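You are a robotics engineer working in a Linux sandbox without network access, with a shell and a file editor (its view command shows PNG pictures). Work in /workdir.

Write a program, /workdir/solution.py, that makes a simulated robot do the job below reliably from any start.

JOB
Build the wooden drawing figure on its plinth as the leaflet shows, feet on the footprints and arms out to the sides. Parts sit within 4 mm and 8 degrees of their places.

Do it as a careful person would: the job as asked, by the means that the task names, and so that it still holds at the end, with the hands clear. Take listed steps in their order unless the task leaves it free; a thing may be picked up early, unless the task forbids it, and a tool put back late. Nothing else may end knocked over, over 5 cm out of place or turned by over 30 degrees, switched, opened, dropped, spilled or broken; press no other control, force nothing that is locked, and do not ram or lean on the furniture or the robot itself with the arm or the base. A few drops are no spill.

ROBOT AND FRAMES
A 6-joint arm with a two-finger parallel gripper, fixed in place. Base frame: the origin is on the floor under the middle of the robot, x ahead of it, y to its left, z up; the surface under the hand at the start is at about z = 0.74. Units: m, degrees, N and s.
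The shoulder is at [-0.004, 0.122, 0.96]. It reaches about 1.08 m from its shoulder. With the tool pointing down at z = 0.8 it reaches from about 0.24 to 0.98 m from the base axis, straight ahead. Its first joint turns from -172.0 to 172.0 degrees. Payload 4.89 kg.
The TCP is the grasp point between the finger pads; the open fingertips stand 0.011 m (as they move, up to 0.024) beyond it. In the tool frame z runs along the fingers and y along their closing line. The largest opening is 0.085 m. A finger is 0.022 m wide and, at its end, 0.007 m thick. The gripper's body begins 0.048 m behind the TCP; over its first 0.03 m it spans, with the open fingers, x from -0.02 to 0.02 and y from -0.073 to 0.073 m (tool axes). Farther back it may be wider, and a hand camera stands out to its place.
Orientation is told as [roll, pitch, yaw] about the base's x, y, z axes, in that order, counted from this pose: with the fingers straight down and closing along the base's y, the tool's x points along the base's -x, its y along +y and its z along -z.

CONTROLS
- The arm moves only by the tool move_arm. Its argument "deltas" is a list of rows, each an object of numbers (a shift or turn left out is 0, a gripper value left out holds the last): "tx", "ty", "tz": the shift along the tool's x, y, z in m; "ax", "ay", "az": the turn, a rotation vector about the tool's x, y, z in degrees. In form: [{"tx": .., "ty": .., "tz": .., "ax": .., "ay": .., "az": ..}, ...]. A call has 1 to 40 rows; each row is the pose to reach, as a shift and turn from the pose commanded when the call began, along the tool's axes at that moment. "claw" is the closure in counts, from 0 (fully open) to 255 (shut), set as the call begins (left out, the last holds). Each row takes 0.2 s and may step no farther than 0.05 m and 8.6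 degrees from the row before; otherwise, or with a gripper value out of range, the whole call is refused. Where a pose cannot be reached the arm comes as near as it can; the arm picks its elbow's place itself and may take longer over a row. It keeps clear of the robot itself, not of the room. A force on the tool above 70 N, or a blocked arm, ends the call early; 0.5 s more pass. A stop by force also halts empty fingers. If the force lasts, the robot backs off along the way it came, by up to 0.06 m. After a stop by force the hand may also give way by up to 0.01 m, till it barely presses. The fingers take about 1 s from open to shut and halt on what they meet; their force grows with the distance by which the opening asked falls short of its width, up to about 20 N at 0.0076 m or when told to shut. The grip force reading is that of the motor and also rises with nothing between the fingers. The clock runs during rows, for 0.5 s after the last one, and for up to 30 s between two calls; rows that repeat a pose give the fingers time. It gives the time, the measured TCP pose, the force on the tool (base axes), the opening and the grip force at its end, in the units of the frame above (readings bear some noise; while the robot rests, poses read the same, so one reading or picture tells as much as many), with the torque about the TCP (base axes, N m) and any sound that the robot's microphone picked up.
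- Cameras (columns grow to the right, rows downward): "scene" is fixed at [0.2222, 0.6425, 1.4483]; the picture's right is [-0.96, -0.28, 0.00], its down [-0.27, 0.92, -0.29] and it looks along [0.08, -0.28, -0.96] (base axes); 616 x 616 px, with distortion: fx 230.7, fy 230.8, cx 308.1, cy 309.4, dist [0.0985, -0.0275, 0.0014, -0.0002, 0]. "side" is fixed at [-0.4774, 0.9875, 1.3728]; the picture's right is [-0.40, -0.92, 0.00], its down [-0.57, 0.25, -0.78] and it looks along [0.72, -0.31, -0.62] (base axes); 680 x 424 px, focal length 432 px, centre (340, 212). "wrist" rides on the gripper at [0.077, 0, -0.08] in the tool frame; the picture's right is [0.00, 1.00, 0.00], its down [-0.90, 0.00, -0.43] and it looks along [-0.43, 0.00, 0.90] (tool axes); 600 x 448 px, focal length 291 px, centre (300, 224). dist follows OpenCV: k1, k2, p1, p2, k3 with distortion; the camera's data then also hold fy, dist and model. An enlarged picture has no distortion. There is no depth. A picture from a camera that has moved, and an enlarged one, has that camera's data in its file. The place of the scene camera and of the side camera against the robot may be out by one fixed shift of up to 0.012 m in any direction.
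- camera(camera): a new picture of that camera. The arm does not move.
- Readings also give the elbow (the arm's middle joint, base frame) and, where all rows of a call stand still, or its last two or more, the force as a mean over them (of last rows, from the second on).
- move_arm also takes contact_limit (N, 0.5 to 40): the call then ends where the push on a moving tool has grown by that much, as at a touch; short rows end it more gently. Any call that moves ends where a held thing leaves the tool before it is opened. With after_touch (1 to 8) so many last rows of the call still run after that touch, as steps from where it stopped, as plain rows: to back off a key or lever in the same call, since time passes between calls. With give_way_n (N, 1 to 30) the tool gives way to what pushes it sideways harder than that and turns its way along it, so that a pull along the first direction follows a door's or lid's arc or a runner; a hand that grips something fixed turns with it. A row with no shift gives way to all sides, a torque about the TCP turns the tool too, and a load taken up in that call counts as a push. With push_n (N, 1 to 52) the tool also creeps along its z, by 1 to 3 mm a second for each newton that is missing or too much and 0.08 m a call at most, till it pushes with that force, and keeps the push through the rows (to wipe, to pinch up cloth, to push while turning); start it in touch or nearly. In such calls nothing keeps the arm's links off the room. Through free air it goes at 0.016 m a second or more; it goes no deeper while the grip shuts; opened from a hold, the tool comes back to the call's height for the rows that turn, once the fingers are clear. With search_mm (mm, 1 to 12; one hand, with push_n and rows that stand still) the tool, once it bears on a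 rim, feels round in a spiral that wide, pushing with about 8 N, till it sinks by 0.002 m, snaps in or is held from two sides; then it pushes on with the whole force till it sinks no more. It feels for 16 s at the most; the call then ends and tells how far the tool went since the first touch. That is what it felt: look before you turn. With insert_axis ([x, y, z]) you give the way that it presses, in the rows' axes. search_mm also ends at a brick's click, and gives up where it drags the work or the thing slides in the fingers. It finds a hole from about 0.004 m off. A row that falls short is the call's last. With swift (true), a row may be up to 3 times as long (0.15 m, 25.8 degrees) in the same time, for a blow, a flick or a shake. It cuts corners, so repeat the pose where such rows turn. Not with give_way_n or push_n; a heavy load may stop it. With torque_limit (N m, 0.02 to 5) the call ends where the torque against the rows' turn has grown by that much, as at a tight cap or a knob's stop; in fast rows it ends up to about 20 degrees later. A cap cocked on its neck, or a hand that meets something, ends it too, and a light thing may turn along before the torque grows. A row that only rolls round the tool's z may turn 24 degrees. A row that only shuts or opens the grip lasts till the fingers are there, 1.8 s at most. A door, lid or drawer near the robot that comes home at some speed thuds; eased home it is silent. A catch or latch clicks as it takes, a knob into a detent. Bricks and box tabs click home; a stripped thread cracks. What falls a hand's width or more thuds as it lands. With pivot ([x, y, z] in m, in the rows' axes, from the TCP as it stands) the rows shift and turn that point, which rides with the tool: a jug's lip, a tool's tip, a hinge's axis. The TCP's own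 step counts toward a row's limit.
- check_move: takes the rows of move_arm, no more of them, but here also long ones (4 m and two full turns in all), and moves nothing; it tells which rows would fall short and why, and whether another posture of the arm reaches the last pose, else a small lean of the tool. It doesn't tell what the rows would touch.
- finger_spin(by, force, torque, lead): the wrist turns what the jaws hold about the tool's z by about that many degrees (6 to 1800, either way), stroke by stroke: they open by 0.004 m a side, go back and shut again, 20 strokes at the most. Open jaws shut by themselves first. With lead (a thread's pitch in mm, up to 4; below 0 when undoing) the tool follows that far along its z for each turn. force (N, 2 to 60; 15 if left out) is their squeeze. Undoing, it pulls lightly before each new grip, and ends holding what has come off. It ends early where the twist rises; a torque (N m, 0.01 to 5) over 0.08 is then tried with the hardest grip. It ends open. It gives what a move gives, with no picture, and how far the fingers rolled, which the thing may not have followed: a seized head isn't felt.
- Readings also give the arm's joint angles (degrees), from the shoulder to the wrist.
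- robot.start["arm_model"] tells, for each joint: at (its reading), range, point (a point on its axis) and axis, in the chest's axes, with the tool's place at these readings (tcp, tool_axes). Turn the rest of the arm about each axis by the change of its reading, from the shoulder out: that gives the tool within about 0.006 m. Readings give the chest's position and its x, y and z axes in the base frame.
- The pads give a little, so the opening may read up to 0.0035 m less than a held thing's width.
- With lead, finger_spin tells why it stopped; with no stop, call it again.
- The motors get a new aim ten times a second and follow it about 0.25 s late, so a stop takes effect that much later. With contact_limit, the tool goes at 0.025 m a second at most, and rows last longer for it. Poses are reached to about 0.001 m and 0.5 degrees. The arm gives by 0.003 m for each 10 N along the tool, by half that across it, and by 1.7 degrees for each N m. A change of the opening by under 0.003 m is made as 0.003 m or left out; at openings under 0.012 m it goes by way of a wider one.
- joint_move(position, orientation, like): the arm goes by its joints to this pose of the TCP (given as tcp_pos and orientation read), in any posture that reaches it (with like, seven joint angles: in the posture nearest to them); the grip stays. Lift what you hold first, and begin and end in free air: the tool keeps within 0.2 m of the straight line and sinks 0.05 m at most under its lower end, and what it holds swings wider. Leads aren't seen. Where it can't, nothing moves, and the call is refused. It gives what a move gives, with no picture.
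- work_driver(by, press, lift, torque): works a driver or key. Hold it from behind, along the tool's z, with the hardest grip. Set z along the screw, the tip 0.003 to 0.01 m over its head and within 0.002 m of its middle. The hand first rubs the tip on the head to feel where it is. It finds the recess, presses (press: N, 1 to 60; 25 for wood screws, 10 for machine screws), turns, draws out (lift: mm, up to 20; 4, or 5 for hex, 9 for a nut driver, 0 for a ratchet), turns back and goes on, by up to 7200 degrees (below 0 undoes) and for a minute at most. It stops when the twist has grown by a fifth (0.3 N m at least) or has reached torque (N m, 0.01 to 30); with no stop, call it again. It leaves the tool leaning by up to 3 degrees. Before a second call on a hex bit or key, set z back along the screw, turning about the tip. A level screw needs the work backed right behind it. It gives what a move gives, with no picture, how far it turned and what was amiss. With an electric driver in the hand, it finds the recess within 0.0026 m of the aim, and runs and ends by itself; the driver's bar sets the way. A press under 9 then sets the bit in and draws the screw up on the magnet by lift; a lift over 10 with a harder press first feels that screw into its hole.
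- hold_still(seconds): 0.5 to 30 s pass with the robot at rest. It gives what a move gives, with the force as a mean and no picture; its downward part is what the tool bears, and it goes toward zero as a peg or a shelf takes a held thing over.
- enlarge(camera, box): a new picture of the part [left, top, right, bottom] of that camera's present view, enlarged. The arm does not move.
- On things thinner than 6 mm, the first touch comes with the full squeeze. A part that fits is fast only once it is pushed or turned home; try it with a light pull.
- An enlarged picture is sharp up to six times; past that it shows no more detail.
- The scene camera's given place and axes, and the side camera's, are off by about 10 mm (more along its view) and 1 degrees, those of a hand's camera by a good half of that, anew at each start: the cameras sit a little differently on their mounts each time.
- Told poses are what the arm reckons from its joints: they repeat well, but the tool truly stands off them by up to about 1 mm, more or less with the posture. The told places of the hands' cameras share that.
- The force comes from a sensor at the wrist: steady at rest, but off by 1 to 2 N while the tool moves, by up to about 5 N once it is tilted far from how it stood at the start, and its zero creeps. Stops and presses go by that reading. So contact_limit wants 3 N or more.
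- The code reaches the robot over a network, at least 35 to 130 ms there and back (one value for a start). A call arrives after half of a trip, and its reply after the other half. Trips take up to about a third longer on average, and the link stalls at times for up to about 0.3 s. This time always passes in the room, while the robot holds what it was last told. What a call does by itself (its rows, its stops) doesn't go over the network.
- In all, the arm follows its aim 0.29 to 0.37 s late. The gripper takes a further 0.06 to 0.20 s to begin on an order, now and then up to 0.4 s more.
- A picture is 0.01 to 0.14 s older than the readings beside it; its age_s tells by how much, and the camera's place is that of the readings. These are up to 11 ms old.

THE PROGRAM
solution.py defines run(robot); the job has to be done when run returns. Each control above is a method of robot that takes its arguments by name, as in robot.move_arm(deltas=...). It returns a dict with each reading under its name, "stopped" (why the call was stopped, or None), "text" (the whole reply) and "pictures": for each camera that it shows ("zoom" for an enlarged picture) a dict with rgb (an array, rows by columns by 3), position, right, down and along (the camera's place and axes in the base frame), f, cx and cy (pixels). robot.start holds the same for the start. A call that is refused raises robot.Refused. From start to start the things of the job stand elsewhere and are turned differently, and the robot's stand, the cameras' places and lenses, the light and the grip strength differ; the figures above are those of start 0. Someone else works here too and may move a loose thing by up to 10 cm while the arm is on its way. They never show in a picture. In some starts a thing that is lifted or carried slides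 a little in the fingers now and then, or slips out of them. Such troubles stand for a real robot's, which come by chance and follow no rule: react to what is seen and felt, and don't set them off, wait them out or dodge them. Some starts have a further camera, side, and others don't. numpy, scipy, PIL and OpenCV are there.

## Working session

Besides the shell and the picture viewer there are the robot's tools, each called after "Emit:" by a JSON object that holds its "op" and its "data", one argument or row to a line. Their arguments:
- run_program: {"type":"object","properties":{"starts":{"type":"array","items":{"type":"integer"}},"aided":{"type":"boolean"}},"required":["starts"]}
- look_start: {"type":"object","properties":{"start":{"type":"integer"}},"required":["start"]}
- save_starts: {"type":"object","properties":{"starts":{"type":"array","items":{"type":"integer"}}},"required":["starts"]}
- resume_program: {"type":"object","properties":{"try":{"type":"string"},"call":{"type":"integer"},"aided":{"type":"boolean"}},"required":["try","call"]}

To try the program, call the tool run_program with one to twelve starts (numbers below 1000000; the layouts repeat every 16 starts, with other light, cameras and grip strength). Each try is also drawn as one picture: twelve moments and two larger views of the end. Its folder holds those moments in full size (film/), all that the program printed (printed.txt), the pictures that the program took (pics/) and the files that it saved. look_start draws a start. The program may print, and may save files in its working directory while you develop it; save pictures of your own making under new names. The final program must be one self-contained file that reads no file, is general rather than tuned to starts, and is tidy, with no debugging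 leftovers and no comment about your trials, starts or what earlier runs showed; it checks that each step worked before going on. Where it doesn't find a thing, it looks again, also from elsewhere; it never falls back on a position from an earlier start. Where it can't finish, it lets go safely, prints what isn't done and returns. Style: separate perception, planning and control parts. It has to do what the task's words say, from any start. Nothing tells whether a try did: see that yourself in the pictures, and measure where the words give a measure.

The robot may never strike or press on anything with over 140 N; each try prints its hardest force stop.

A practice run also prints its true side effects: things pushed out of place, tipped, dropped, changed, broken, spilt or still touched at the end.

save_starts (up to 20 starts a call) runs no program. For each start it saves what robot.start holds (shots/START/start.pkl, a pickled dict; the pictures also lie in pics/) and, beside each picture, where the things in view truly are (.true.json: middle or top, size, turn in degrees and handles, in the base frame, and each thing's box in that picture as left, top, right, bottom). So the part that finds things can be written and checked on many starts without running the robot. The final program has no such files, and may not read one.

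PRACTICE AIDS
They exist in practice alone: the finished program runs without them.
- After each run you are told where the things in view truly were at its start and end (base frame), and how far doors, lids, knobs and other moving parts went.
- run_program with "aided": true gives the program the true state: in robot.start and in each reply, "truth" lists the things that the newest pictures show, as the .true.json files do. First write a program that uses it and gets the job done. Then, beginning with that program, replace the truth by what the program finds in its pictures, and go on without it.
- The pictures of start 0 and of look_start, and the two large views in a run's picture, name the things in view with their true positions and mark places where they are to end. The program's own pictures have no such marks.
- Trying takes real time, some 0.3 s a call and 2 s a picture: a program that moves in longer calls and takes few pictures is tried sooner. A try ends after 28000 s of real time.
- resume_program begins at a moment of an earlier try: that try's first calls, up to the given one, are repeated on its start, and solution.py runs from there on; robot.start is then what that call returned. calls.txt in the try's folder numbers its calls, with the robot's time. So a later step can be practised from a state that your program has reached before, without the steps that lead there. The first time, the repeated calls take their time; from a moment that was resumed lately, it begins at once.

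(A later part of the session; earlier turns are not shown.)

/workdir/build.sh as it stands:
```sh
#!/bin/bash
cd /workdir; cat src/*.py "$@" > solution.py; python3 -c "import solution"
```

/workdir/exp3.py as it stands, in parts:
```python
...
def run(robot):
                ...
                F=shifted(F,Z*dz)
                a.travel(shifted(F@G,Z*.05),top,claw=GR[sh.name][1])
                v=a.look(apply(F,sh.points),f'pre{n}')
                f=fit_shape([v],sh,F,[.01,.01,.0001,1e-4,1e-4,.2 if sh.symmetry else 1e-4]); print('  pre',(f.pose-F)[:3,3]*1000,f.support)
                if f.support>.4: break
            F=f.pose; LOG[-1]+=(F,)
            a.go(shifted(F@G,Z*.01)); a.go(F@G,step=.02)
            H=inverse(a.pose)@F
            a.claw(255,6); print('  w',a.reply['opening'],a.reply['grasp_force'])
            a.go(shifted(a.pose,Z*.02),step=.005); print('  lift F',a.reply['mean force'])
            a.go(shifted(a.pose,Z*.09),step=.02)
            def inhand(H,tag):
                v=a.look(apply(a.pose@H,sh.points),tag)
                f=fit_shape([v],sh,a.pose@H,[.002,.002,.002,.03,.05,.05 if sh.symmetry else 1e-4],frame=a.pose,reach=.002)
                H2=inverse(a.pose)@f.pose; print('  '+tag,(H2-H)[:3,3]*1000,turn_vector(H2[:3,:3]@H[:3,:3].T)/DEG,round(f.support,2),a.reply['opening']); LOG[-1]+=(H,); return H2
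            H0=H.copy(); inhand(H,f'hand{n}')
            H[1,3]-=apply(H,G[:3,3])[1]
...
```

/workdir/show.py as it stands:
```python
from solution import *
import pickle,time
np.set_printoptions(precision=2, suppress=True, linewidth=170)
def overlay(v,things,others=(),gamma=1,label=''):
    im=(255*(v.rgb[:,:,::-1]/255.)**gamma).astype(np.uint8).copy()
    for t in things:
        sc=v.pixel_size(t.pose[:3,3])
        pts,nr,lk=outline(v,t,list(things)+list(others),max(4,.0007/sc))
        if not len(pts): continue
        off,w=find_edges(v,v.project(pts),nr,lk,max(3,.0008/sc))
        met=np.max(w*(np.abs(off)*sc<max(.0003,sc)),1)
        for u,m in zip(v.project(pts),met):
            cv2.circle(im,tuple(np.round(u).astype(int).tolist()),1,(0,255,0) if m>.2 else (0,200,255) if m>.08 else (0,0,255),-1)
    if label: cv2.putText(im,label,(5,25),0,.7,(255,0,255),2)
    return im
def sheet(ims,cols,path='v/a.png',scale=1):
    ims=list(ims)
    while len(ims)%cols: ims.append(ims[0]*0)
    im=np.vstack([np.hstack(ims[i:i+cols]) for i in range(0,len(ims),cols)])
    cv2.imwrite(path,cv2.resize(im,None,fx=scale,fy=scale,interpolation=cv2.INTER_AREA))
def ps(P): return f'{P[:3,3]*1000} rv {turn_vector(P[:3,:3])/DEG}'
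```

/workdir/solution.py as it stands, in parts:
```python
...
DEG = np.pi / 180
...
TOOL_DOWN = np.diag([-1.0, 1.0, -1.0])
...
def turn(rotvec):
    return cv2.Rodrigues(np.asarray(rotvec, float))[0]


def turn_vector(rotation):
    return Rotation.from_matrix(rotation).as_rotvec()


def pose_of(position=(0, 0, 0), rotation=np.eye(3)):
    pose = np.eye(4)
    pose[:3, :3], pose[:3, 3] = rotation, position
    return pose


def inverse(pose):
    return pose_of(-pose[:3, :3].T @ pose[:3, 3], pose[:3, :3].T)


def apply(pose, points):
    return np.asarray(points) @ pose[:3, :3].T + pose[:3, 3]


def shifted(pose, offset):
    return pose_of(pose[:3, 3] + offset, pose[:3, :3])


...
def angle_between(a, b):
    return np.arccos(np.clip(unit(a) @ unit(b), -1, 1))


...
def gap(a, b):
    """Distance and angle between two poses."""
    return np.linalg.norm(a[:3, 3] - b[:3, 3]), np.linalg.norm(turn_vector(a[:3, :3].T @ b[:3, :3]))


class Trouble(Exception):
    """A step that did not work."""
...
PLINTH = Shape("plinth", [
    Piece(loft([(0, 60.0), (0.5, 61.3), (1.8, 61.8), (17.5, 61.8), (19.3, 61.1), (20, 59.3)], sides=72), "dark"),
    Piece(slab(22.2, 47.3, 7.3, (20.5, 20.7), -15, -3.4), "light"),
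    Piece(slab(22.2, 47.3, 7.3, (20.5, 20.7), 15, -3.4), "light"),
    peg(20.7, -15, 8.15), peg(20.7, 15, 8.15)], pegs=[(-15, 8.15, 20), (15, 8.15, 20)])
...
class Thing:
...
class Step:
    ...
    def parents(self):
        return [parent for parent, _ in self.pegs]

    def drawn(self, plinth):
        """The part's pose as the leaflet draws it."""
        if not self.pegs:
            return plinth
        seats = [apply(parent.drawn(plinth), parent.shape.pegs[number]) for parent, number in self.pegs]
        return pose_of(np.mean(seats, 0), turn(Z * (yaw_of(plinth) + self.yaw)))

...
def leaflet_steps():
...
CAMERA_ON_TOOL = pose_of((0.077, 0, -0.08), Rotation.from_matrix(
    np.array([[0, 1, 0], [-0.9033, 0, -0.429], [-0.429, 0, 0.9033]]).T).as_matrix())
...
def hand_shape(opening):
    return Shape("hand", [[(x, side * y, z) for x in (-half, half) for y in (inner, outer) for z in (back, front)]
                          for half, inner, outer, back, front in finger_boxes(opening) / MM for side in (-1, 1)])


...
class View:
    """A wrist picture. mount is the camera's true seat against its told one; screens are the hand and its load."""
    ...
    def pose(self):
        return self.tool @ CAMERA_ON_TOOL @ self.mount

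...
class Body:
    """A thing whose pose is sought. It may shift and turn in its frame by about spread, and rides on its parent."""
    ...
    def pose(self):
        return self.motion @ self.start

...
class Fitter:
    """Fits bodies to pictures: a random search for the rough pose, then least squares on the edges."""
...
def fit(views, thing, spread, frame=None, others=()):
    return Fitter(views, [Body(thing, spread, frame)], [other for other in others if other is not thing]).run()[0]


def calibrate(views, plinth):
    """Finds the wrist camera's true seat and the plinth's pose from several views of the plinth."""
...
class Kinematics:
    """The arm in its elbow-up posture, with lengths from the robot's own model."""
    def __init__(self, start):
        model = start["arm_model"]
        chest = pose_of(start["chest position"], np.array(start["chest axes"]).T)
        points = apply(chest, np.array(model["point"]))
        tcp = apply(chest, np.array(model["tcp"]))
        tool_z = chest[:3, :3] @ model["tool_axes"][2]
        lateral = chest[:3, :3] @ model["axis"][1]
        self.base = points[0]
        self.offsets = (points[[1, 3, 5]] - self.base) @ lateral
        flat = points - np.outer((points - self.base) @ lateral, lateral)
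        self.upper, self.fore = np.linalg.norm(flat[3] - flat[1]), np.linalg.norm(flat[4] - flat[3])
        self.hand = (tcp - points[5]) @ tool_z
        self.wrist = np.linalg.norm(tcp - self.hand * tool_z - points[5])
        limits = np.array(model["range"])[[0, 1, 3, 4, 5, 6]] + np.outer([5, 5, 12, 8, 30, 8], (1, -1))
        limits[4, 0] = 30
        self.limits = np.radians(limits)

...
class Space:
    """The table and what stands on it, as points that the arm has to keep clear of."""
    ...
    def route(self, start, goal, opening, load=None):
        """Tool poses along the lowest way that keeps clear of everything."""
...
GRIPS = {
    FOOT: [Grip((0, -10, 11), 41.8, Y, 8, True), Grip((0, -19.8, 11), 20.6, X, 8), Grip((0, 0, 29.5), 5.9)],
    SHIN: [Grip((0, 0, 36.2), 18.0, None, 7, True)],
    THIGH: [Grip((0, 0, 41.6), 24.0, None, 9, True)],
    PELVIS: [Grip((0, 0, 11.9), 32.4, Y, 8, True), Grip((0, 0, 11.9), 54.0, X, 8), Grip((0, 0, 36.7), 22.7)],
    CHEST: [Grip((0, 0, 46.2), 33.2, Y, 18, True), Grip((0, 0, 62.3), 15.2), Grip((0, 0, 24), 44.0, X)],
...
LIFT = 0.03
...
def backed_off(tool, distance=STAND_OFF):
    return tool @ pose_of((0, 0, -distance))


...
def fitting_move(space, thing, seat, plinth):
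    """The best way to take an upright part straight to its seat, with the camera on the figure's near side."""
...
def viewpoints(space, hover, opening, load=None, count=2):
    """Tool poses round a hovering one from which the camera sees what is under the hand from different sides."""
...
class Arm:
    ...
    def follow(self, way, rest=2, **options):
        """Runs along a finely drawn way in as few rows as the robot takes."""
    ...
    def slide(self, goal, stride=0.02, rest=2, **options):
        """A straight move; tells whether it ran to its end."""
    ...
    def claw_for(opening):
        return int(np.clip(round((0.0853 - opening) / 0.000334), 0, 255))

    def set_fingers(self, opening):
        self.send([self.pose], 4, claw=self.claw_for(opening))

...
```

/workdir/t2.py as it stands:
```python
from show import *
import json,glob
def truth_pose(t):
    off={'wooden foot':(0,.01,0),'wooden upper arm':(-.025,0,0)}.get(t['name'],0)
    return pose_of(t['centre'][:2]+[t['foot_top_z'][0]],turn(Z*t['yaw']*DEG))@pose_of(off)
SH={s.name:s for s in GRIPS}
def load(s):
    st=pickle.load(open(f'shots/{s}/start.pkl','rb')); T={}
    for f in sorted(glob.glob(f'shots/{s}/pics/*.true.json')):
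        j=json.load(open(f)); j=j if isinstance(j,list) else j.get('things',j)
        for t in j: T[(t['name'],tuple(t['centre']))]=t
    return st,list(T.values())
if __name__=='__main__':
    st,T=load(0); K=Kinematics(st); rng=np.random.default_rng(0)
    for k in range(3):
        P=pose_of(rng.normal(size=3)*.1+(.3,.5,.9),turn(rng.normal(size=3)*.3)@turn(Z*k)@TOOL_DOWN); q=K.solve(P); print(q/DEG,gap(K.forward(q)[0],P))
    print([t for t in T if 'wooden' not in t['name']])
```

```bash
cd /workdir; cat > exp4.py <<'E'
import pickle
np.set_printoptions(precision=2, suppress=True, linewidth=170)
LOG=[]
def ps(P): return f'{P[:3,3]*1000} rv {turn_vector(P[:3,:3])/DEG}'
SH={s.name:s for s in list(GRIPS)+[PLINTH]}
def truth_pose(t):
    off={'wooden foot':(0,.01,0),'wooden upper arm':(-.025,0,0)}.get(t['name'],0)
    return pose_of(t['centre'][:2]+[t['foot_top_z'][0]],turn(Z*t['yaw']*DEG))@pose_of(off)
def viewpoint(target,dist,az,tilt=0):
    R=turn(Z*az)@turn(Y*-tilt)@TOOL_DOWN; cam=pose_of((0,0,0),R)@CAMERA_ON_TOOL
    return pose_of(np.array(target)-dist*cam[:3,2]-cam[:3,3],R)
class B:
    def __init__(s,robot):
        s.robot=robot; s.arm=Arm(robot); s.kin=Kinematics(robot.start); s.steps=leaflet_steps(); s.loose=[]; s.table=.74; s.fixed=np.zeros((0,3))
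    @property
    def plinth(s): return s.steps[0].thing.pose
    def things(s,but=()): return [t for t in s.loose+[x.thing for x in s.steps if x.thing] if t not in but]
    def space(s,*but): return Space(s.kin,s.table,s.fixed,s.things(but))
    def travel(s,goal,opening=None):
        a=s.arm; kw={} if opening is None else dict(claw=a.claw_for(opening))
        a.follow(s.space().route(a.pose,goal,max(opening or 0,a.opening),a.load),**kw)
    def look(s,tag,pts):
        v=s.arm.look(pts); LOG.append((tag,dict(rgb=v.rgb,f=v.focal,cx=v.centre[0]+.5,cy=v.centre[1]+.5),v.tool,v.mount,s.arm.opening,s.arm.load and (s.arm.load.shape.name,s.arm.load.pose),[(t.shape.name,t.pose) for t in s.things()])); return v
    def truth(s,seed=False):
        T=s.robot.camera(camera='scene')['truth']
        L=[Thing(SH[t['name'].replace('wooden ','').replace('figure ','')],shifted(truth_pose(t),Z*(s.table-.74))) for t in T if 'board' not in t['name']]
        if seed: s.steps[0].thing=[t for t in L if t.shape is PLINTH][0]; s.loose=[t for t in L if t.shape is not PLINTH]
        return L
    def report(s,tag):
        for t in s.robot.camera(camera='side')['truth']:
            if t['centre'][2]>.92: print('  T',tag,t['name'],apply(inverse(s.plinth),t['centre'])*1000,t['yaw'],t['tilt'])
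    def calib(s):
        P=s.plinth; az=np.arctan2(P[1,3],P[0,3])-12*DEG; vs=[]; c=P[:3,3]+Z*.02
        s.fixed=apply(P,[(x,.2+h*.73,h) for x in np.arange(-.25,.26,.02) for h in np.arange(0,.28,.015)])
        for d,t,y in [(.24,0,-150),(.36,0,-90),(.24,0,0),(.24,25,0),(.24,0,90),(.36,0,150)]:
            s.travel(viewpoint(c,d,az+y*DEG,t*DEG)); vs.append(s.look('cal',apply(P,PLINTH.points)))
        s.arm.mount,b=calibrate(vs,s.steps[0].thing); s.steps[0].thing.pose=b.pose
        dz=b.pose[2,3]-s.table; s.table+=dz
        for t in s.loose: t.pose=shifted(t.pose,Z*dz)
        print('mount',ps(s.arm.mount),'plinth',ps(b.pose),b.support)
    def heard(s): return [l for l in s.arm.reading['text'].split('\n') if 'heard' in l]
    def take(s,move,tag):
        a=s.arm; t,g=move.thing,move.grasp; hover=backed_off(t.pose@g.tool); vs=[]
        for p in viewpoints(s.space(),hover,g.opening)+[hover]:
            s.travel(p,g.opening); vs.append(s.look('pre'+tag,t.points))
        b=fit(vs,t,[.003,.003,.001,0,0,.1 if t.shape.symmetry else 0],others=s.things())
        print('  pre',(b.pose-t.pose)[:3,3]*1000,round(b.support,2),'single',[(fit([v],b.thing,[.002,.002,0,0,0,0]).pose-b.pose)[:2,3]*1000 for v in vs])
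        if b.support<.7: raise Trouble('lost')
        t.pose=b.pose; G=t.pose@g.tool
        a.slide(backed_off(G,.006),contact_limit=6); e=(inverse(G)@a.pose)[:3,3]*1000; a.slide(G); print('  at',e,ps(inverse(G)@a.pose))
        a.load=Thing(t.shape,inverse(a.pose)@t.pose); s.loose.remove(t); a.grasp=g
        a.set_fingers(0); a.slide(shifted(a.pose,Z*LIFT),stride=.006); print('  w',a.opening,a.reading['grasp_force'],a.force)
    def inhand(s,vs):
        a=s.arm; W=[]
        for v in vs:
            w=View(dict(rgb=v.rgb,f=v.focal,cx=v.centre[0]+.5,cy=v.centre[1]+.5),np.eye(4),v.mount,[Thing(hand_shape(round(a.opening,3)),np.eye(4))]); W.append(w)
        r=a.load.shape.symmetry>0; fr=pose_of((0,0,.015))
        A=fit(W,a.load,[.0003,.0007,.0004,.025,.007,.05*r],frame=fr); Bb=fit(W,a.load,[.003,.001,.004,.03,.1,.06*r],frame=fr)
        for n,b in (('tight',A),('wide ',Bb)): print('  '+n,b.state[:3]*1000,b.state[3:]/DEG,'socket',(b.pose-a.load.pose)[:3,3]*1000,round(b.support,2),round(b.length*1000))
        return A
    def measure(s,vs,steps,tag):
        bodies={}
        for st in steps:
            par=bodies.get(st.parents[0]) if st.pegs else None; sym=st.shape.symmetry>0; i=s.steps.index(st)
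            tilt=.08 if i>=10 or (i==8 and s.steps[10].thing) else .01 if i>2 else .002
            bodies[st]=Body(st.thing,[.0004,.0004,.0004,tilt,tilt,.05*sym] if par else [.0015,.0015,.001,tilt,tilt,.05*sym],parent=par)
        Fitter(vs,list(bodies.values()),s.things([st.thing for st in steps])).run()
        for st,b in bodies.items():
            print('  ',tag,st.name,'moved',(b.pose-st.thing.pose)[:3,3]*1000,'off',ps(inverse(st.drawn(s.plinth))@b.pose),round(b.support,2),round(b.length*1000)); st.thing.pose=b.pose
    def chain(s,st):
        i=s.steps.index(st)
        if i<8: return [st]
        return [x for x in s.steps[8:] if x.thing]
    def insert(s,st,move,tag,press=0,pull=0,raise_=0):
        a=s.arm; seat=st.seat(s.plinth); spin=inverse(seat)@move.goal; spin[:3,3]=0
        at=lambda h,dx=0: seat@pose_of((dx,0,h))@spin@inverse(a.load.pose)
        vs=[]
        for p in viewpoints(s.space(),at(.035),a.opening,a.load):
            s.travel(p); near=np.concatenate([x.thing.points for x in st.parents]); near=near[near[:,2]>seat[2,3]-.045]
            vs.append(s.look('aim'+tag,np.r_[near,apply(a.pose@a.load.pose,a.load.shape.points)]))
        a.load.pose=s.inhand(vs).pose
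        s.measure(vs,st.parents if len(st.parents)>1 else s.chain(st.parents[0]),'aim')
        seat=st.seat(s.plinth)
        def rep(t): print('  '+t,ps(inverse(seat)@a.pose@a.load.pose@inverse(spin)),'F',seat[:3,:3].T@a.force,a.reading['stopped'] or '',s.heard() or '')
        s.travel(at(.03))
        for k in range(4):
            a.slide(at(.0125),stride=.006); rep('above')
            if np.linalg.norm((inverse(seat)@a.pose@a.load.pose)[:2,3])<.0003: break
        for h in (.0075,.003,0): a.slide(at(h),stride=.002); rep('down')
        if press: a.slide(at(-press/2700),stride=.001); rep('press'); a.slide(at(0)); rep('ease')
        if pull: a.slide(at(0,pull)); rep('pull')
        st.thing=Thing(st.shape,seat@spin); g=a.grasp; a.load=None
        a.set_fingers(g.opening); print('  open',s.heard())
        a.slide(backed_off(a.pose),stride=.01); s.check(st,tag)
    def check(s,st,tag):
        a=s.arm; vs=[]; ch=s.chain(st)
        for p in viewpoints(s.space(),a.pose,a.opening):
            s.travel(p); vs.append(s.look('set'+tag,np.concatenate([x.thing.points for x in ([st] if len(ch)<3 else ch)])))
        s.measure(vs,ch,'set')
        if len(ch)>1: s.report(tag)
    def place(s,i,**kw):
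        st=s.steps[i]; print('=====',i,st.name,s.arm.reading['time'])
        for attempt in range(3):
            moves=[m for m in (fitting_move(s.space(t),t,st.seat(s.plinth),s.plinth) for t in s.loose if t.shape is st.shape) if m]
            m=min(moves,key=lambda m:m.cost); print('  cost',round(m.cost,2),'lean',round(angle_between(m.grasp.tool[:3,2],-Z)/DEG))
            try: s.take(m,str(i)); break
            except Trouble as e:
                print('  trouble',e); s.arm.slide(shifted(s.arm.pose,Z*.1)); s.travel(pose_of((.45,.4,1.1),turn(Z*.8)@TOOL_DOWN))
                m.thing.pose=min((t for t in s.truth() if t.shape is st.shape and all(gap(t.pose,o.pose)[0]>.01 for o in s.things([m.thing]))),key=lambda t:gap(t.pose,m.thing.pose)[0]).pose
        s.insert(st,m,str(i),**kw)
    def save(s):
        st=dict(model=s.robot.start['arm_model'],mount=s.arm.mount,table=s.table,fixed=s.fixed,loose=[(t.shape.name,t.pose) for t in s.loose],built=[x.thing and x.thing.pose for x in s.steps],time=s.arm.reading['time'])
        pickle.dump(st,open(f'state{sum(x.thing is not None for x in s.steps)}.pkl','wb'))
E
cat > exp4r.py <<'E'
def run(robot):
    b=B(robot); b.truth(True)
    try:
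        b.calib()
        for i in range(1,14):
            b.place(i,press=12 if i<10 else 0); b.save()
        b.travel(pose_of((.45,.4,1.1),turn(Z*.8)@TOOL_DOWN)); b.report('end'); robot.hold_still(seconds=30); b.report('end+30')
        r=robot.camera(camera='side')['pictures']['side']; R=np.array([r[k] for k in ('right','down','along')])
        for n,p,w in (('final',b.plinth[:3,3]+Z*.18,150),('leaf',apply(b.plinth,(.12,.23,.04)),60)):
            l=R@(p-r['position']); u=l[:2]/l[2]*r['f']+(r['cx'],r['cy'])
            q=robot.enlarge(camera='side',box=[u[0]-w,u[1]-w*.62,u[0]+w,u[1]+w*.62])['pictures']['zoom']; cv2.imwrite(n+'.png',q['rgb'][:,:,::-1])
    finally:
        pickle.dump(LOG,open('log.pkl','wb'))
E
./build.sh exp4.py exp4r.py; cat > t3.py <<'E'
from solution import *
import t2,time,sys
for s in range(16):
    st,T=t2.load(s); b=B(type('R',(),dict(start=st))); 
    L=[(t['name'].replace('wooden ','').replace('figure ',''),t) for t in T if 'board' not in t['name']]
    things=[Thing(SH[n],truth_pose(t)) for n,t in L if t['tilt']<5]
    pl=[t for t in things if t.shape is PLINTH]
    if not pl: print(s,'no plinth'); continue
    b.steps[0].thing=pl[0]; b.loose=[t for t in things if t.shape is not PLINTH]; P=b.plinth
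    b.fixed=apply(P,[(x,.2+h*.73,h) for x in np.arange(-.25,.26,.02) for h in np.arange(0,.28,.015)])
    out=[];t0=time.time()
    for stp in b.steps[1:]:
        c=[t for t in b.loose if t.shape is stp.shape]
        moves=[m for m in (fitting_move(b.space(t),t,stp.seat(P),P) for t in c) if m]
        if moves:
            m=min(moves,key=lambda m:m.cost); out.append(f'{m.cost:.1f}/{angle_between(m.grasp.tool[:3,2],-Z)/DEG:.0f}'); b.loose.remove(m.thing)
        else:
            out.append('XX' if c else '--'); 
            if c: b.loose.remove(c[0])
        stp.thing=Thing(stp.shape,stp.drawn(P))
    print(s,round(np.linalg.norm(P[:2,3]-(.06,0)),2),' '.join(out),round(time.time()-t0,1))
E
python t3.py
```

```text
0 no plinth
1 0.71 0.4/0 0.4/0 0.0/0 0.0/0 0.0/0 0.0/0 0.2/0 0.0/0 0.0/0 0.4/0 0.4/0 0.0/0 0.0/0 3.2
2 0.74 0.4/0 1.2/0 0.0/0 0.0/0 0.0/0 0.0/0 0.2/0 0.2/0 0.0/0 0.4/0 0.5/0 0.5/0 0.0/0 2.4
3 0.71 0.4/0 1.3/0 0.0/0 0.0/0 0.0/0 0.0/0 0.2/0 1.7/10 0.0/0 0.4/0 0.4/0 0.1/0 0.0/0 2.4Traceback (most recent call last):
  File "/workdir/t3.py", line 6, in <module>
    things=[Thing(SH[n],truth_pose(t)) for n,t in L if t['tilt']<5]
                  ~~^^^
KeyError: 'leaflet'
```

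```bash
cd /workdir; sed -i "s/if 'board' not in t\['name'\]\]/if 'wooden' in t['name'] or 'plinth' in t['name']]/" t3.py exp4.py; ./build.sh exp4.py exp4r.py; python t3.py; python -c "
from t2 import *
for s in range(16):
    st,T=load(s); pl=[t for t in T if 'plinth' in t['name']]
    for t in T:
        if 'wooden' not in t['name'] and 'plinth' not in t['name'] and 'board' not in t['name']: print(s,t['name'],apply(inverse(truth_pose(pl[0])),t['centre']) if pl else t['centre'],t['size'],t['yaw'],t['tilt'],t['foot_top_z'])
"
```

```text
0 no plinth
1 0.71 0.4/0 0.4/0 0.0/0 0.0/0 0.0/0 0.0/0 0.2/0 0.0/0 0.0/0 0.4/0 0.4/0 0.0/0 0.0/0 3.3
2 0.74 0.4/0 1.2/0 0.0/0 0.0/0 0.0/0 0.0/0 0.2/0 0.2/0 0.0/0 0.4/0 0.5/0 0.5/0 0.0/0 2.7
3 0.71 0.4/0 1.3/0 0.0/0 0.0/0 0.0/0 0.0/0 0.2/0 1.7/10 0.0/0 0.4/0 0.4/0 0.1/0 0.0/0 2.7
4 0.67 0.4/0 0.4/0 0.0/0 0.0/0 0.0/0 0.0/0 0.2/0 0.0/0 0.0/0 0.4/0 4.4/20 0.0/0 0.0/0 3.0
5 0.74 0.4/0 1.2/0 0.0/0 0.0/0 0.0/0 0.0/0 0.2/0 XX 2.1/20 0.4/0 0.4/0 0.5/0 0.0/0 2.9
6 0.77 0.4/0 1.2/0 0.0/0 -- 0.0/0 -- 0.2/0 XX 0.0/0 0.4/0 XX 1.3/10 0.0/0 1.5
7 0.66 0.4/0 0.4/0 0.0/0 0.0/0 0.0/0 0.0/0 0.2/0 0.0/0 1.1/10 0.4/0 2.3/10 0.0/0 0.0/0 2.7
8 0.74 0.4/0 0.4/0 0.0/0 0.0/0 0.0/0 0.0/0 0.2/0 0.0/0 0.0/0 0.6/0 3.1/10 1.0/10 0.0/0 2.8
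9 0.75 0.4/0 1.9/10 0.0/0 0.0/0 0.0/0 0.0/0 0.2/0 0.0/0 0.0/0 0.4/0 1.2/0 1.0/10 0.0/0 2.9
10 0.72 0.6/0 0.4/0 0.0/0 0.0/0 0.0/0 0.0/0 XX 0.3/0 0.0/0 0.4/0 0.4/0 0.2/0 0.0/0 2.7
11 no plinth
12 no plinth
13 no plinth
14 no plinth
15 no plinth
4 leaflet [0.05 0.33 0.13] [0.42, 0.193, 0.265] -45.0 0 [0.74, 1.005]
7 leaflet [0.1  0.29 0.13] [0.42, 0.193, 0.265] -44.0 0 [0.74, 1.005]
```

```bash
cd /workdir; sed -i 's/np.arange(-.25,.26,.02) for h/np.arange(-.12,.32,.02) for h/; s/(x,.2+h\*.73,h)/(x,.19+h*.73,h)/' exp4.py; ./build.sh exp4.py exp4r.py
```

```text
(no output)
```

Emit:
{"op": "run_program", "data": {
  "starts": [7],
  "aided": true
}}

```text
start 7: the program ran to its end; ended at 706 s after 385 calls; force stops 0; side effects: none; picture: runs/010_start7/film.png
truly, at the start (base frame, m): wooden foot middle [0.097, 0.591, 0.757], turned 54.0 degrees; wooden foot middle [-0.002, 0.761, 0.757], turned -1.0 degrees; wooden shin middle [0.137, 0.791, 0.775], turned 89.0 degrees; wooden shin middle [0.259, 0.536, 0.787], turned 68.0 degrees; wooden thigh middle [0.514, 0.459, 0.779], turned 133.0 degrees; wooden thigh middle [0.441, 0.575, 0.779], turned 135.0 degrees; wooden pelvis middle [0.247, 0.758, 0.767], turned -46.0 degrees; wooden chest middle [-0.017, 0.594, 0.779], turned -38.0 degrees; wooden head middle [0.198, 0.815, 0.76], turned -26.0 degrees; wooden upper arm middle [0.329, 0.678, 0.753], turned -6.0 degrees; wooden upper arm middle [0.424, 0.316, 0.753], turned 51.0 degrees; wooden forearm middle [0.345, 0.46, 0.787], turned -36.0 degrees; wooden forearm middle [0.423, 0.477, 0.787], turned -36.0 degrees; peg board middle [0.342, 0.5, 0.751], turned -36.0 degrees; figure plinth middle [0.201, 0.64, 0.755], turned -45.0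 degrees; leaflet middle [0.478, 0.775, 0.873], turned -44.0 degrees
truly, at the end (base frame, m): wooden foot middle [0.189, 0.649, 0.777], turned -45.0 degrees; wooden foot middle [0.211, 0.628, 0.777], turned -44.0 degrees; wooden shin middle [0.197, 0.656, 0.818], turned 15.0 degrees; wooden shin middle [0.218, 0.635, 0.818], turned 165.0 degrees; wooden thigh middle [0.197, 0.657, 0.882], turned 90.0 degrees; wooden thigh middle [0.219, 0.635, 0.882], turned -120.0 degrees; wooden pelvis middle [0.208, 0.645, 0.938], turned -45.0 degrees; wooden chest middle [0.208, 0.645, 0.993], turned -45.0 degrees; wooden head middle [0.208, 0.645, 1.042], turned 60.0 degrees; wooden upper arm middle [0.252, 0.602, 1.002], turned -44.0 degrees; wooden upper arm middle [0.165, 0.689, 1.002], turned 135.0 degrees; wooden forearm middle [0.143, 0.711, 1.036], turned -45.0 degrees; wooden forearm middle [0.274, 0.58, 1.036], turned -44.0 degrees; peg board middle [0.342, 0.5, 0.751], turned -36.0 degrees
77 -0.85] off [ 0.88  0.34 -1.67] rv [ 0.02 -0.51 -0.51] 0.79 284
   aim head moved [ 0.03 -0.02 -0.83] off [ 0.7   0.42 -2.78] rv [  0.    -0.54 104.87] 0.92 113
   aim right upper arm moved [ 0.17 -0.15 -1.59] off [-1.2  -0.36 -1.41] rv [ 1.71  9.48 -0.12] 0.56 5
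   aim left upper arm moved [ 0.12  0.05 -0.04] off [ 0.14 -0.01 -1.36] rv [-0.93  6.55 -0.11] 0.9 376
   aim right forearm moved [ 0.01  0.01 -3.13] off [ -0.86   0.92 -10.43] rv [-0.06 -7.85  0.02] 0.0 0
  above [ 0.08  0.2  12.87] rv [-0.06 -0.21  0.17] F [0.34 0.04 0.71]  
  down [0.12 0.3  7.11] rv [-0.16  0.29  0.18] F [ 0.08 -0.04  1.25]  
  down [-0.55 -0.63  2.82] rv [-0.   -0.2  -0.33] F [0.31 0.32 0.93]  
  down [-0.04  0.88  0.24] rv [0.15 0.2  0.08] F [0.33 0.03 0.85]  
  open []
   set chest moved [ 0.02 -0.12 -0.13] off [ 0.98  0.27 -1.8 ] rv [ 0.04 -0.76  0.05] 0.78 259
   set head moved [-0.    0.01 -0.17] off [ 0.69  0.43 -2.95] rv [ -0.08  -0.68 105.43] 0.98 109
   set right upper arm moved [-0.35 -0.26 -0.29] off [-1.14  0.07 -1.7 ] rv [1.65 9.74 0.43] 0.0 0
   set left upper arm moved [-0.12  0.15  0.03] off [-0.04  0.01 -1.33] rv [-0.93  7.78  0.69] 0.83 253
   set right forearm moved [-0.74 -0.6  -0.52] off [ -0.95  -0.03 -10.95] rv [-0.01 -8.1   0.57] 0.0 0
   set left forearm moved [ 0.86  0.56 -1.38] off [ 1.84  1.1  -8.67] rv [0.19 6.52 1.7 ] 0.78 179
  T 13 wooden pelvis [  0.84   8.11 197.9 ] -45.0 0
  T 13 wooden chest [  0.92   8.14 252.9 ] -45.0 0
  T 13 wooden head [  1.     8.16 301.9 ] 60.0 0
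  T 13 wooden upper arm [ 62.46   8.86 261.8 ] -44.0 6
  T 13 wooden upper arm [-60.58   8.83 262.  ] 135.0 7
  T 13 wooden forearm [-91.64   8.84 296.05] -45.0 7
  T 13 wooden forearm [ 93.62   8.89 295.75] -44.0 7
  T end wooden pelvis [  0.84   8.11 197.9 ] -45.0 0
  T end wooden chest [  0.92   8.14 252.9 ] -45.0 0
  T end wooden head [  1.     8.16 301.9 ] 60.0 0
  T end wooden upper arm [ 62.46   8.86 261.8 ] -44.0 6
  T end wooden upper arm [-60.58   8.83 262.  ] 135.0 7
  T end wooden forearm [-91.64   8.84 296.05] -45.0 7
  T end wooden forearm [ 93.62   8.89 295.75] -44.0 7
  T end+30 wooden pelvis [  0.84   8.11 197.9 ] -45.0 0
  T end+30 wooden chest [  0.92   8.14 252.9 ] -45.0 0
  T end+30 wooden head [  1.     8.16 301.9 ] 60.0 0
  T end+30 wooden upper arm [ 62.46   8.86 261.8 ] -44.0 6
  T end+30 wooden upper arm [-60.58   8.83 262.  ] 135.0 7
  T end+30 wooden forearm [-91.64   8.84 296.05] -45.0 7
  T end+30 wooden forearm [ 93.62   8.89 295.75] -44.0 7
```

```bash
cd /workdir; cut -c1-150 runs/010_start7/printed.txt | grep -v "  T " | awk '/===== (2|4|6|9)/{p=0} /===== (1 |3|5|7|8|10|11|12)/{p=1} /===== 13/{p=0} NR==1||p'; python -c "
import cv2,numpy as np
a=cv2.imread('runs/010_start7/final.png');b=cv2.imread('runs/010_start7/leaf.png');cv2.imwrite('v/a.png',np.hstack([a,b]))"
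```

```text
mount [-1.78 -4.84  3.11] rv [-0.08  0.04 -0.03] plinth [201.82 639.64 740.01] rv [  0.    -0.   -44.92] 0.8760933306915336
===== 1 right foot 20.8
  cost 0.42 lean 0
  pre [ 0.58 -0.01  0.1 ] 0.91 single [array([0.01, 0.03]), array([ 0.04, -0.03]), array([-0.02, -0.  ])]
  at [ 0.07  0.41 -5.76] [-0.34 -0.52 -0.56] rv [ 0.    0.3  -0.17]
  w 0.042 38.0 [-0.07 -0.58  0.25]
  tight [-0.44 -0.75 -0.44] [-0.14 -0.11 -0.47] socket [-0.37 -0.73 -0.47] 0.81 235
  wide  [-0.97 -0.61  0.11] [-0.25 -0.07 -0.37] socket [-0.91 -0.57  0.06] 0.84 249
   aim plinth moved [-0.37 -0.04  0.05] off [-0.23 -0.29  0.05] rv [0.08 0.04 0.04] 0.93 1316
  above [ 0.46  0.03 12.87] rv [-0.04 -0.15 -0.21] F [ 0.27  0.55 -0.66]  
  above [ 0.02 -0.16 12.36] rv [-0.14  0.35  0.29] F [ 0.69  0.72 -0.53]  
  down [-0.1  -0.26  7.17] rv [-0.04 -0.15 -0.21] F [0.2  0.11 0.01]  
  down [-0.38  0.3   2.87] rv [-0.04 -0.15 -0.21] F [ 0.26 -0.43  0.04]  
  down [0.06 0.5  0.46] rv [ 0.46 -0.05  0.28] F [ 0.01 -0.5   0.9 ]  
  press [0.07 0.47 0.19] rv [0.06 0.25 0.28] F [ 0.4   0.69 10.95]  
  ease [0.06 0.43 0.07] rv [-0.04  0.15 -0.21] F [ 0.11  0.7  11.39]  
  open []
   set right foot moved [0.17 0.17 0.36] off [0.   0.24 0.36] rv [0.08 0.04 0.35] 0.94 263
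===== 3 right shin 121.3
  cost 0.0 lean 0
  pre [ 0.   -0.04  0.72] 0.96 single [array([ 0.21, -0.02]), array([-0.06, -0.16]), array([-0.01,  0.06])]
  at [-0.21  0.38 -6.  ] [-0.4   0.51  0.  ] rv [0.1 0.  0.2]
  w 0.0177 38.5 [ 0.53 -0.17  0.03]
  tight [-0.19  0.18 -0.03] [ 0.34 -0.2  -0.  ] socket [-0.33 -0.04 -0.04] 0.93 263
  wide  [ 1.97 -0.2   6.91] [ -0.53 -10.07  -0.  ] socket [-4.54  0.14  6.41] 0.63 188
   aim right foot moved [ 0.15 -0.07  0.55] off [-0.11 -0.2   0.92] rv [ 0.08  0.06 -0.67] 0.71 285
  above [ 0.81 -0.2  12.97] rv [-0.02 -0.06 -0.19] F [-0.35 -0.07  0.06]  
  above [-0.25  0.58 12.57] rv [-0.02 -0.06 -0.19] F [-0.25  0.64  0.24]  
  above [ 0.03 -0.41 12.77] rv [-0.02 -0.06  0.31] F [-0.4   0.57 -0.41]  
  above [-0.11 -0.41 11.67] rv [-0.02 -0.06 -0.19] F [ 0.15  0.76 -0.73]  
  down [0.6  0.76 8.17] rv [-0.12 -0.06 -0.19] F [-0.55  0.13  0.63]  
  down [-0.41 -0.13  2.37] rv [0.38 0.04 0.31] F [-0.22  0.14  0.53]  
  down [-0.84  0.38  0.67] rv [-0.22  0.44 -0.19] F [ 0.06 -0.43  0.17]  
  press [-0.14  0.17 -1.03] rv [0.18 0.14 0.31] F [-1.68  0.6   8.57]  
  ease [-0.11  0.18 -1.03] rv [-0.12 -0.36 -0.09] F [-0.48 -0.28  6.96]  
  open []
   set right shin moved [-0.    0.48 -0.4 ] off [-0.42  0.1   0.52] rv [ 0.03  0.04 60.  ] 0.96 321
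===== 5 right thigh 219.9
  cost 0.0 lean 0
  pre [ 0.14 -0.6   0.83] 0.88 single [array([ 0.07, -0.29]), array([-0.01, -0.05]), array([-0.12,  0.23])]
  at [-0.51  0.57 -6.16] [ 0.02 -0.43  0.04] rv [0. 0. 0.]
  w 0.0232 38.8 [ 0.42 -0.28  0.04]
  tight [ 0.04 -0.89  0.05] [-1.05 -0.1  -0.  ] socket [-0.02 -0.15  0.03] 0.95 342
  wide  [ 0.2  -0.91 -0.1 ] [-1.05 -0.24 -0.  ] socket [ 0.03 -0.17 -0.12] 0.95 342
   aim right shin moved [0.03 0.04 0.6 ] off [-0.43  0.16  1.12] rv [ 0.15  0.1  60.  ] 0.81 248
  above [-0.37  0.04 13.22] rv [-0.02  0.05  0.31] F [-0.51  0.1  -0.27]  
  above [-0.02 -0.03 12.12] rv [-0.02  0.05 -0.19] F [-0.37  0.29 -0.15]  
  down [-0.22 -0.11  7.32] rv [-0.02  0.05 -0.19] F [-0.52  0.22 -0.01]  
  down [0.78 0.17 3.22] rv [-0.02  0.05 -0.19] F [-0.07 -0.15  0.48]  
  down [-0.34  0.02  0.02] rv [-0.02  0.05  0.31] F [-0.26 -0.83  0.56]  
  press [-0.34  0.54 -1.98] rv [ 0.08  0.05 -0.19] F [ 0.32 -0.4   6.43]  
  ease [-0.26 -0.28 -1.88] rv [0.18 0.05 0.31] F [0.61 0.08 3.29]  
  open []
   set right thigh moved [-0.13  0.19 -1.34] off [-0.49  0.12 -0.22] rv [  0.1    0.06 150.  ] 0.95 402
===== 7 pelvis 317.0
  cost 0.19 lean 0
  pre [-0.23  0.51  0.89] 0.92 single [array([ 0.02, -0.08]), array([-0.09,  0.07]), array([-0.03,  0.09])]
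  at [-0.31  0.59 -6.54] [ 0.19  0.37 -0.04] rv [-0.2  -0.3   0.25]
  w 0.0319 38.9 [ 0.32 -0.16 -0.02]
  tight [-0.09  0.16  0.44] [ 0.01  0.23 -0.86] socket [-0.05  0.16  0.44] 0.73 289
  wide  [-1.06  0.22  1.27] [-0.02  1.19 -0.62] socket [-0.83  0.22  1.27] 0.75 310
   aim right thigh moved [-0.15 -0.17  0.51] off [-0.47 -0.11  0.29] rv [  0.01  -0.02 150.  ] 0.76 300
   aim left thigh moved [-1.25  0.29 -0.04] off [0.07 0.19 0.22] rv [  0.05   0.46 -75.  ] 0.7 283
  above [ 0.02  0.03 12.31] rv [ 0.22 -0.14 -0.3 ] F [-0.42 -0.71  0.41]  
  down [ 0.26 -0.07  7.41] rv [-0.28 -0.33  0.29] F [-0.54 -0.17  0.61]  
  down [ 0.07 -0.39  3.51] rv [0.13 0.26 0.3 ] F [ 0.34 -0.63 -1.  ]  
  down [ 0.01 -0.19 -0.29] rv [ 0.13  0.26 -0.3 ] F [-0.16  0.01 -0.21]  
  press [-0.09  0.38 -0.89] rv [-0.18 -0.13 -0.21] F [-0.02 -0.36  6.25]  
  ease [-0.06 -0.02 -0.89] rv [ 0.02 -0.03  0.3 ] F [-0.41 -0.19  6.75]  
  open []
   set pelvis moved [-0.16 -0.06 -0.9 ] off [-0.08 -0.3  -0.64] rv [-0.21  0.16 -0.89] 0.89 472
===== 8 chest 365.7
  cost 0.01 lean 0
  pre [0.41 0.19 0.55] 0.87 single [array([ 0.05, -0.09]), array([-0.08,  0.01]), array([-0.03,  0.11])]
  at [ 0.13  0.16 -5.45] [-0.11 -0.16 -0.65] rv [-0.2  0.2  0.2]
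  w 0.0328 38.5 [-0.15 -0.23 -0.31]
  tight [ 0.09 -0.29  0.44] [-0.22  0.69 -0.24] socket [ 0.52 -0.15  0.44] 0.79 545
  wide  [ 0.2  -0.31  0.57] [-0.19  1.39 -0.2 ] socket [ 1.08 -0.19  0.57] 0.8 545
   aim pelvis moved [-0.04 -0.45 -0.4 ] off [ 0.21 -0.65 -1.05] rv [-0.88  0.2  -0.2 ] 0.79 406
  above [ 0.02  0.28 12.19] rv [-0.2   0.    0.04] F [ 0.23 -0.14  0.23]  
  down [ 0.09 -0.15  8.08] rv [0.2  0.1  0.05] F [-0.18 -0.93 -0.45]  
  down [0.45 0.11 2.29] rv [ 0.   -0.2   0.04] F [ 0.16 -0.04 -0.12]  
  down [-0.39  0.28  0.39] rv [ 0.   -0.2   0.04] F [-0.78 -0.71 -0.33]  
  press [-0.5   0.47 -0.11] rv [0.2  0.4  0.05] F [-0.3   0.27  7.65]  
  ease [-0.29 -0.05 -0.02] rv [0.1  0.   0.04] F [-0.56  0.22  8.32]  
  open []
   set chest moved [-0.09 -0.37 -0.19] off [ 0.56 -0.3  -1.24] rv [-0.26  0.19 -0.2 ] 0.68 634
===== 10 right upper arm 460.8
  cost 0.45 lean 0
  pre [0.74 0.65 0.44] 0.94 single [array([-0.08, -0.01]), array([0.05, 0.06]), array([ 0.02, -0.04])]
  at [-0.31 -0.21 -6.35] [-0.25 -0.13  0.25] rv [ 0.   -0.3   0.13]
  w 0.0157 39.6 [-0.31 -0.39 -0.41]
  tight [ 0.19 -0.32 -0.23] [ 0.08 -0.35  0.36] socket [ 0.12 -0.49 -0.37] 0.9 257
  wide  [ 0.35 -0.32 -0.46] [ 0.03 -0.35  0.36] socket [ 0.29 -0.48 -0.61] 0.9 256
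   aim chest moved [-0.45  0.25  0.54] off [ 0.36  0.18 -1.06] rv [ 0.15  0.1  -0.24] 0.92 304
   aim head moved [-0.65  0.08  0.54] off [ 0.68  0.01 -1.24] rv [  0.41  -0.07 105.12] 0.0 0
  above [-0.08 -0.43 12.96] rv [-0.07 -0.15 -0.02] F [-0.41  0.55  0.47]  
  above [-0.08 -0.43 12.96] rv [-0.07 -0.15 -0.02] F [-0.54  0.66  0.67]  
  above [-0.34 -0.11 12.02] rv [ 0.32  0.45 -0.02] F [-0.16  0.57  0.13]  
  above [ 0.77  0.28 12.76] rv [-0.07 -0.15 -0.02] F [-0.08  0.12  0.14]  
  down [-0.37  0.15  7.47] rv [-0.07 -0.15 -0.02] F [0.3  0.69 0.6 ]  
  down [-0.39 -0.1   2.88] rv [-0.18  0.35 -0.02] F [0.16 0.13 0.13]  
  down [-0.17 -0.05 -0.14] rv [-0.07 -0.15 -0.02] F [0.39 1.05 0.2 ]  
  open []
   set chest moved [-0.07  0.09  0.79] off [ 0.24  0.19 -0.27] rv [ 0.02 -5.51 -0.26] 0.9 194
   set head moved [-4.73  5.07  0.34] off [-6.25  0.25 -0.9 ] rv [ -4.96  -3.92 105.02] 0.91 25
   set right upper arm moved [-2.21  2.11 -2.66] off [ 2.62 -0.16 -3.66] rv [ 0.35 11.46 -1.  ] 0.82 348
===== 11 left upper arm 519.9
  cost 2.12 lean 10
  pre [1.01 0.   0.04] 0.93 single [array([-0.02, -0.02]), array([0.11, 0.05]), array([-0.18, -0.03])]
  at [ 0.25  0.17 -5.67] [-0.93  0.18 -0.18] rv [ 0.16 -0.2  -0.23]
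  w 0.0159 39.4 [0.3  0.01 0.34]
  tight [ 0.2  -0.11 -0.31] [ 0.06 -0.32 -0.02] socket [ 0.11 -0.12 -0.41] 0.89 270
  wide  [ 0.53 -0.15 -0.82] [-0.01 -0.16  0.05] socket [ 0.49 -0.17 -0.87] 0.9 277
   aim chest moved [ 0.65 -0.37 -0.21] off [ 0.96  0.38 -0.49] rv [-0.08 -6.06 -0.6 ] 0.77 361
   aim head moved [ 0.65 -0.04 -0.59] off [-5.76  0.68 -1.49] rv [ -5.49  -4.05 104.67] 0.95 54
   aim right upper arm moved [ 0.61  0.06 -0.59] off [ 2.23 -0.64 -4.25] rv [ 0.45 12.01 -1.34] 0.0 0
  above [ 0.35  0.83 12.38] rv [-0.11  0.08 -0.06] F [-0.06 -0.26  0.64]  
  above [-0.61 -0.56 12.52] rv [0.43 0.18 0.35] F [ 0.34 -0.58  0.67]  
  above [ 0.56 -0.38 12.36] rv [-0.11  0.08 -0.06] F [ 0.59 -0.18  0.64]  
  above [ 0.38  0.81 12.1 ] rv [-0.01 -0.42 -0.08] F [ 0.42 -0.03  1.  ]  
  down [-0.22 -0.3   8.32] rv [-0.11  0.08 -0.06] F [0.31 0.32 0.24]  
  down [ 0.5  -0.29  3.01] rv [-0.11  0.08 -0.06] F [0.71 0.04 0.84]  
  down [-0.33 -0.07 -0.12] rv [-0.11  0.08 -0.06] F [ 0.8  -0.12  0.49]  
  open []
   set chest moved [ 0.19  0.07 -0.65] off [ 1.05  0.56 -1.14] rv [ 0.25 -0.59 -0.37] 0.89 248
   set head moved [ 4.72 -5.04 -0.48] off [ 1.13  0.45 -1.97] rv [  0.02  -0.32 105.  ] 0.99 52
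   set right upper arm moved [ 2.31 -2.58  2.93] off [-1.23 -0.45 -1.31] rv [ 0.15  6.53 -1.11] 0.0 0
   set left upper arm moved [ 2.57 -2.58 -3.93] off [ 0.46  0.07 -0.82] rv [-0.7   5.82 -0.  ] 0.81 348
===== 12 right forearm 575.6
  cost 0.17 lean 0
  pre [0.34 0.15 0.43] 0.99 single [array([-0.04, -0.15]), array([-0.07, -0.06]), array([0.09, 0.11])]
  at [-0.12 -0.23 -5.67] [ 0.84 -0.44  0.23] rv [ 0.   -0.   -0.04]
  w 0.0084 38.8 [ 0.58 -0.72  0.04]
  tight [ 0.26 -0.74  0.34] [-0.13 -0.01 -0.03] socket [ 0.25 -0.61  0.34] 0.82 123
  wide  [ 3.29 -1.22 -0.42] [-0.75 -2.79  1.02] socket [ 0.54 -0.52 -0.54] 0.9 138
   aim chest moved [-1.05  0.37  0.07] off [ 0.05  0.09 -1.06] rv [ 0.01  0.43 -0.39] 0.87 298
   aim head moved [-0.43 -0.01 -0.16] off [ 0.84  0.14 -2.13] rv [  0.73   0.21 104.98] 0.97 114
   aim right upper arm moved [-0.47 -0.14  0.97] off [-1.   -0.02 -0.34] rv [ 1.63  6.48 -0.69] 0.81 337
   aim left upper arm moved [-0.46 -0.01 -0.53] off [ 0.14 -0.26 -1.35] rv [-1.04  7.26 -0.04] 0.8 4
  above [ 0.19 -0.26 12.92] rv [0.   0.06 0.01] F [-0.19 -0.3  -0.31]  
  above [-0.42  0.03 12.6 ] rv [0.   0.06 0.01] F [-0.38 -0.58 -0.01]  
  above [-0.42  0.03 12.6 ] rv [0.   0.06 0.01] F [-0.39 -0.62 -0.02]  
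  above [ 0.84  0.23 12.53] rv [ 0.1  -0.44 -0.  ] F [ 0.01 -0.54 -0.59]  
  down [-0.17  0.75  7.25] rv [0.   0.06 0.01] F [ 0.75 -0.08  0.01]  
  down [-0.47 -0.25  3.34] rv [-0.1   0.06  0.01] F [ 0.88 -0.2   0.13]  
  down [ 0.41 -0.16 -0.19] rv [0.   0.06 0.01] F [ 0.95 -0.17  0.14]  
  open []
   set chest moved [-0.01  0.35  0.24] off [-0.21  0.33 -0.82] rv [ 0.04  0.75 -0.55] 0.88 295
   set head moved [0.07 0.32 0.17] off [ 0.66  0.42 -1.96] rv [  0.92   0.25 104.82] 0.97 106
   set right upper arm moved [0.22 0.24 0.51] off [-0.98 -0.35  0.17] rv [ 1.43  7.81 -0.16] 0.78 240
   set left upper arm moved [0.06 0.13 0.03] off [ 0.1  -0.13 -1.32] rv [-1.01  7.59 -0.19] 0.0 0
   set right forearm moved [-0.34  0.19 -1.09] off [-0.85  0.9  -7.3 ] rv [ 0.22 -6.18 -0.04] 0.8 182
```

View /workdir/v/a.png

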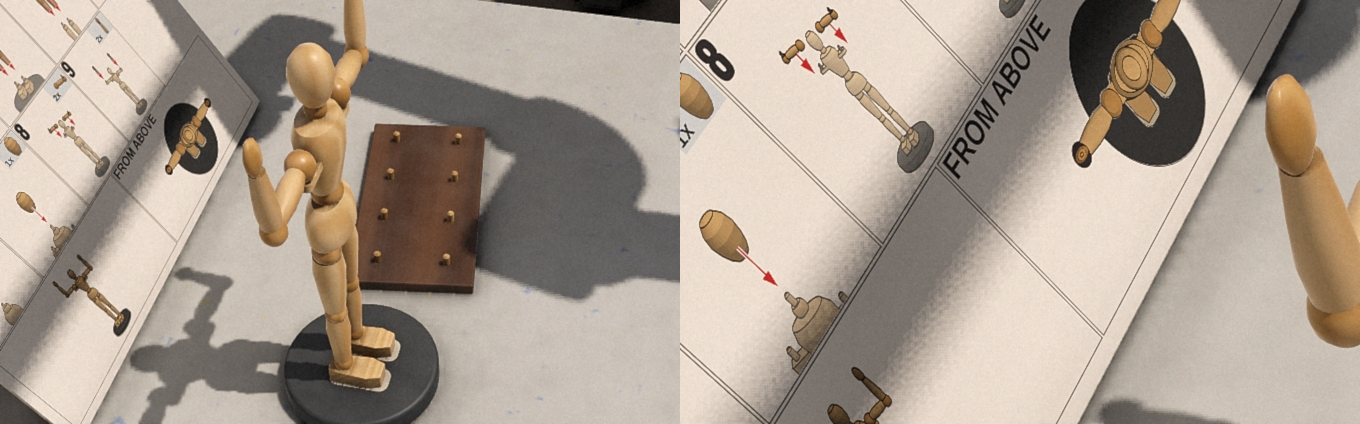

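```bash
cd /workdir
python -c "
from show import *
L=pickle.load(open('runs/010_start7/log.pkl','rb'))
np.set_printoptions(precision=1)
for l in L[::5]: print(l[0],l[2][:3,3]*1000,Rotation.from_matrix(l[2][:3,:3]@TOOL_DOWN).as_euler('xyz',degrees=True))
from t2 import load
S={}
for s in range(16):
    for t in load(s)[1]:
        if t['tilt']<1: S[t['name']]=t['size']
print(S)
"
```

```text
cal [200.8 666.4 896.7] [ -0.1   0.  -89.4]
cal [ 267.7  680.2 1004.9] [  -0.1    0.1 -149.3]
aim1 [193.4 588.3 819.4] [  0.    0.3 -44.9]
pre2 [ -2.  761.9 813.9] [ -0.3  -0.3 179.1]
pre3 [157.  847.9 841.8] [-0.2  0.  28.8]
set3 [257.4 651.5 882.9] [  0.1  -0.2 -45.4]
aim4 [158.2 639.7 870.5] [  0.1   0.2 134.6]
pre5 [545.  407.6 845.6] [  0.   0. -17.]
set5 [202.3 596.6 948.9] [ -0.8   0.3 -44.7]
aim6 [215.2 695.6 934.3] [  0.    0.  134.6]
pre7 [247.  757.7 816. ] [ -0.2   0.1 -45.8]
pre8 [ 43.5 597.1 840.2] [  0.    0.2 -37.9]
set8 [ 269.4  642.3 1052. ] [ -1.3  -0.4 -45.4]
aim9 [ 147.8  650.5 1085.1] [  0.2   9.6 135.1]
pre10 [365.  305.9 815.6] [   0.1   -0.1 -128.9]
set10 [ 148.1  641.7 1067.4] [  0.1   0.3 -44.7]
aim11 [ 260.1  656.  1063.4] [ -0.2  -4.5 135.1]
pre12 [345.4 460.  874.1] [ -0.1   0.  -35.9]
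pre13 [362.9 471.  873.8] [  0.    0.1 143.7]
set13 [ 221.1  576.1 1128.1] [  0.2  -6.3 135.5]
{'wooden foot': [0.021, 0.042, 0.034], 'wooden shin': [0.018, 0.018, 0.07], 'wooden thigh': [0.024, 0.024, 0.078], 'wooden pelvis': [0.054, 0.032, 0.054], 'wooden chest': [0.088, 0.033, 0.078], 'wooden head': [0.03, 0.03, 0.04], 'wooden upper arm': [0.07, 0.02, 0.026], 'wooden forearm': [0.016, 0.016, 0.07], 'peg board': [0.21, 0.11, 0.022], 'figure plinth': [0.124, 0.124, 0.03], 'leaflet': [0.42, 0.193, 0.265]}
```

```bash
cd /workdir; cat > exp5.py <<'E'
np.set_printoptions(precision=2, suppress=True, linewidth=170)
def run(robot):
    a=Arm(robot); p=np.array(a.reading['tcp_pos']); print(p*1000,a.reading['orientation'])
    def go(tag,**d):
        r=robot.move_arm(deltas=[d]*3); print(tag,(np.array(r['tcp_pos'])-p)*1000,r['orientation'])
    for k in range(7): go('x',tx=.0003)
    for k in range(6): go('ay',ay=.15)
    robot.move_arm(deltas=[dict(az=7.6*k,tx=.0103*k,ty=.0047*k,tz=.0021*k) for k in range(1,5)])
    for k in range(8): go('x',tx=.0003)
    for k in range(6): go('ay',ay=.15)
    for k in range(6): go('z',tz=.00035)
E
./build.sh exp5.py
```

```text
(no output)
```

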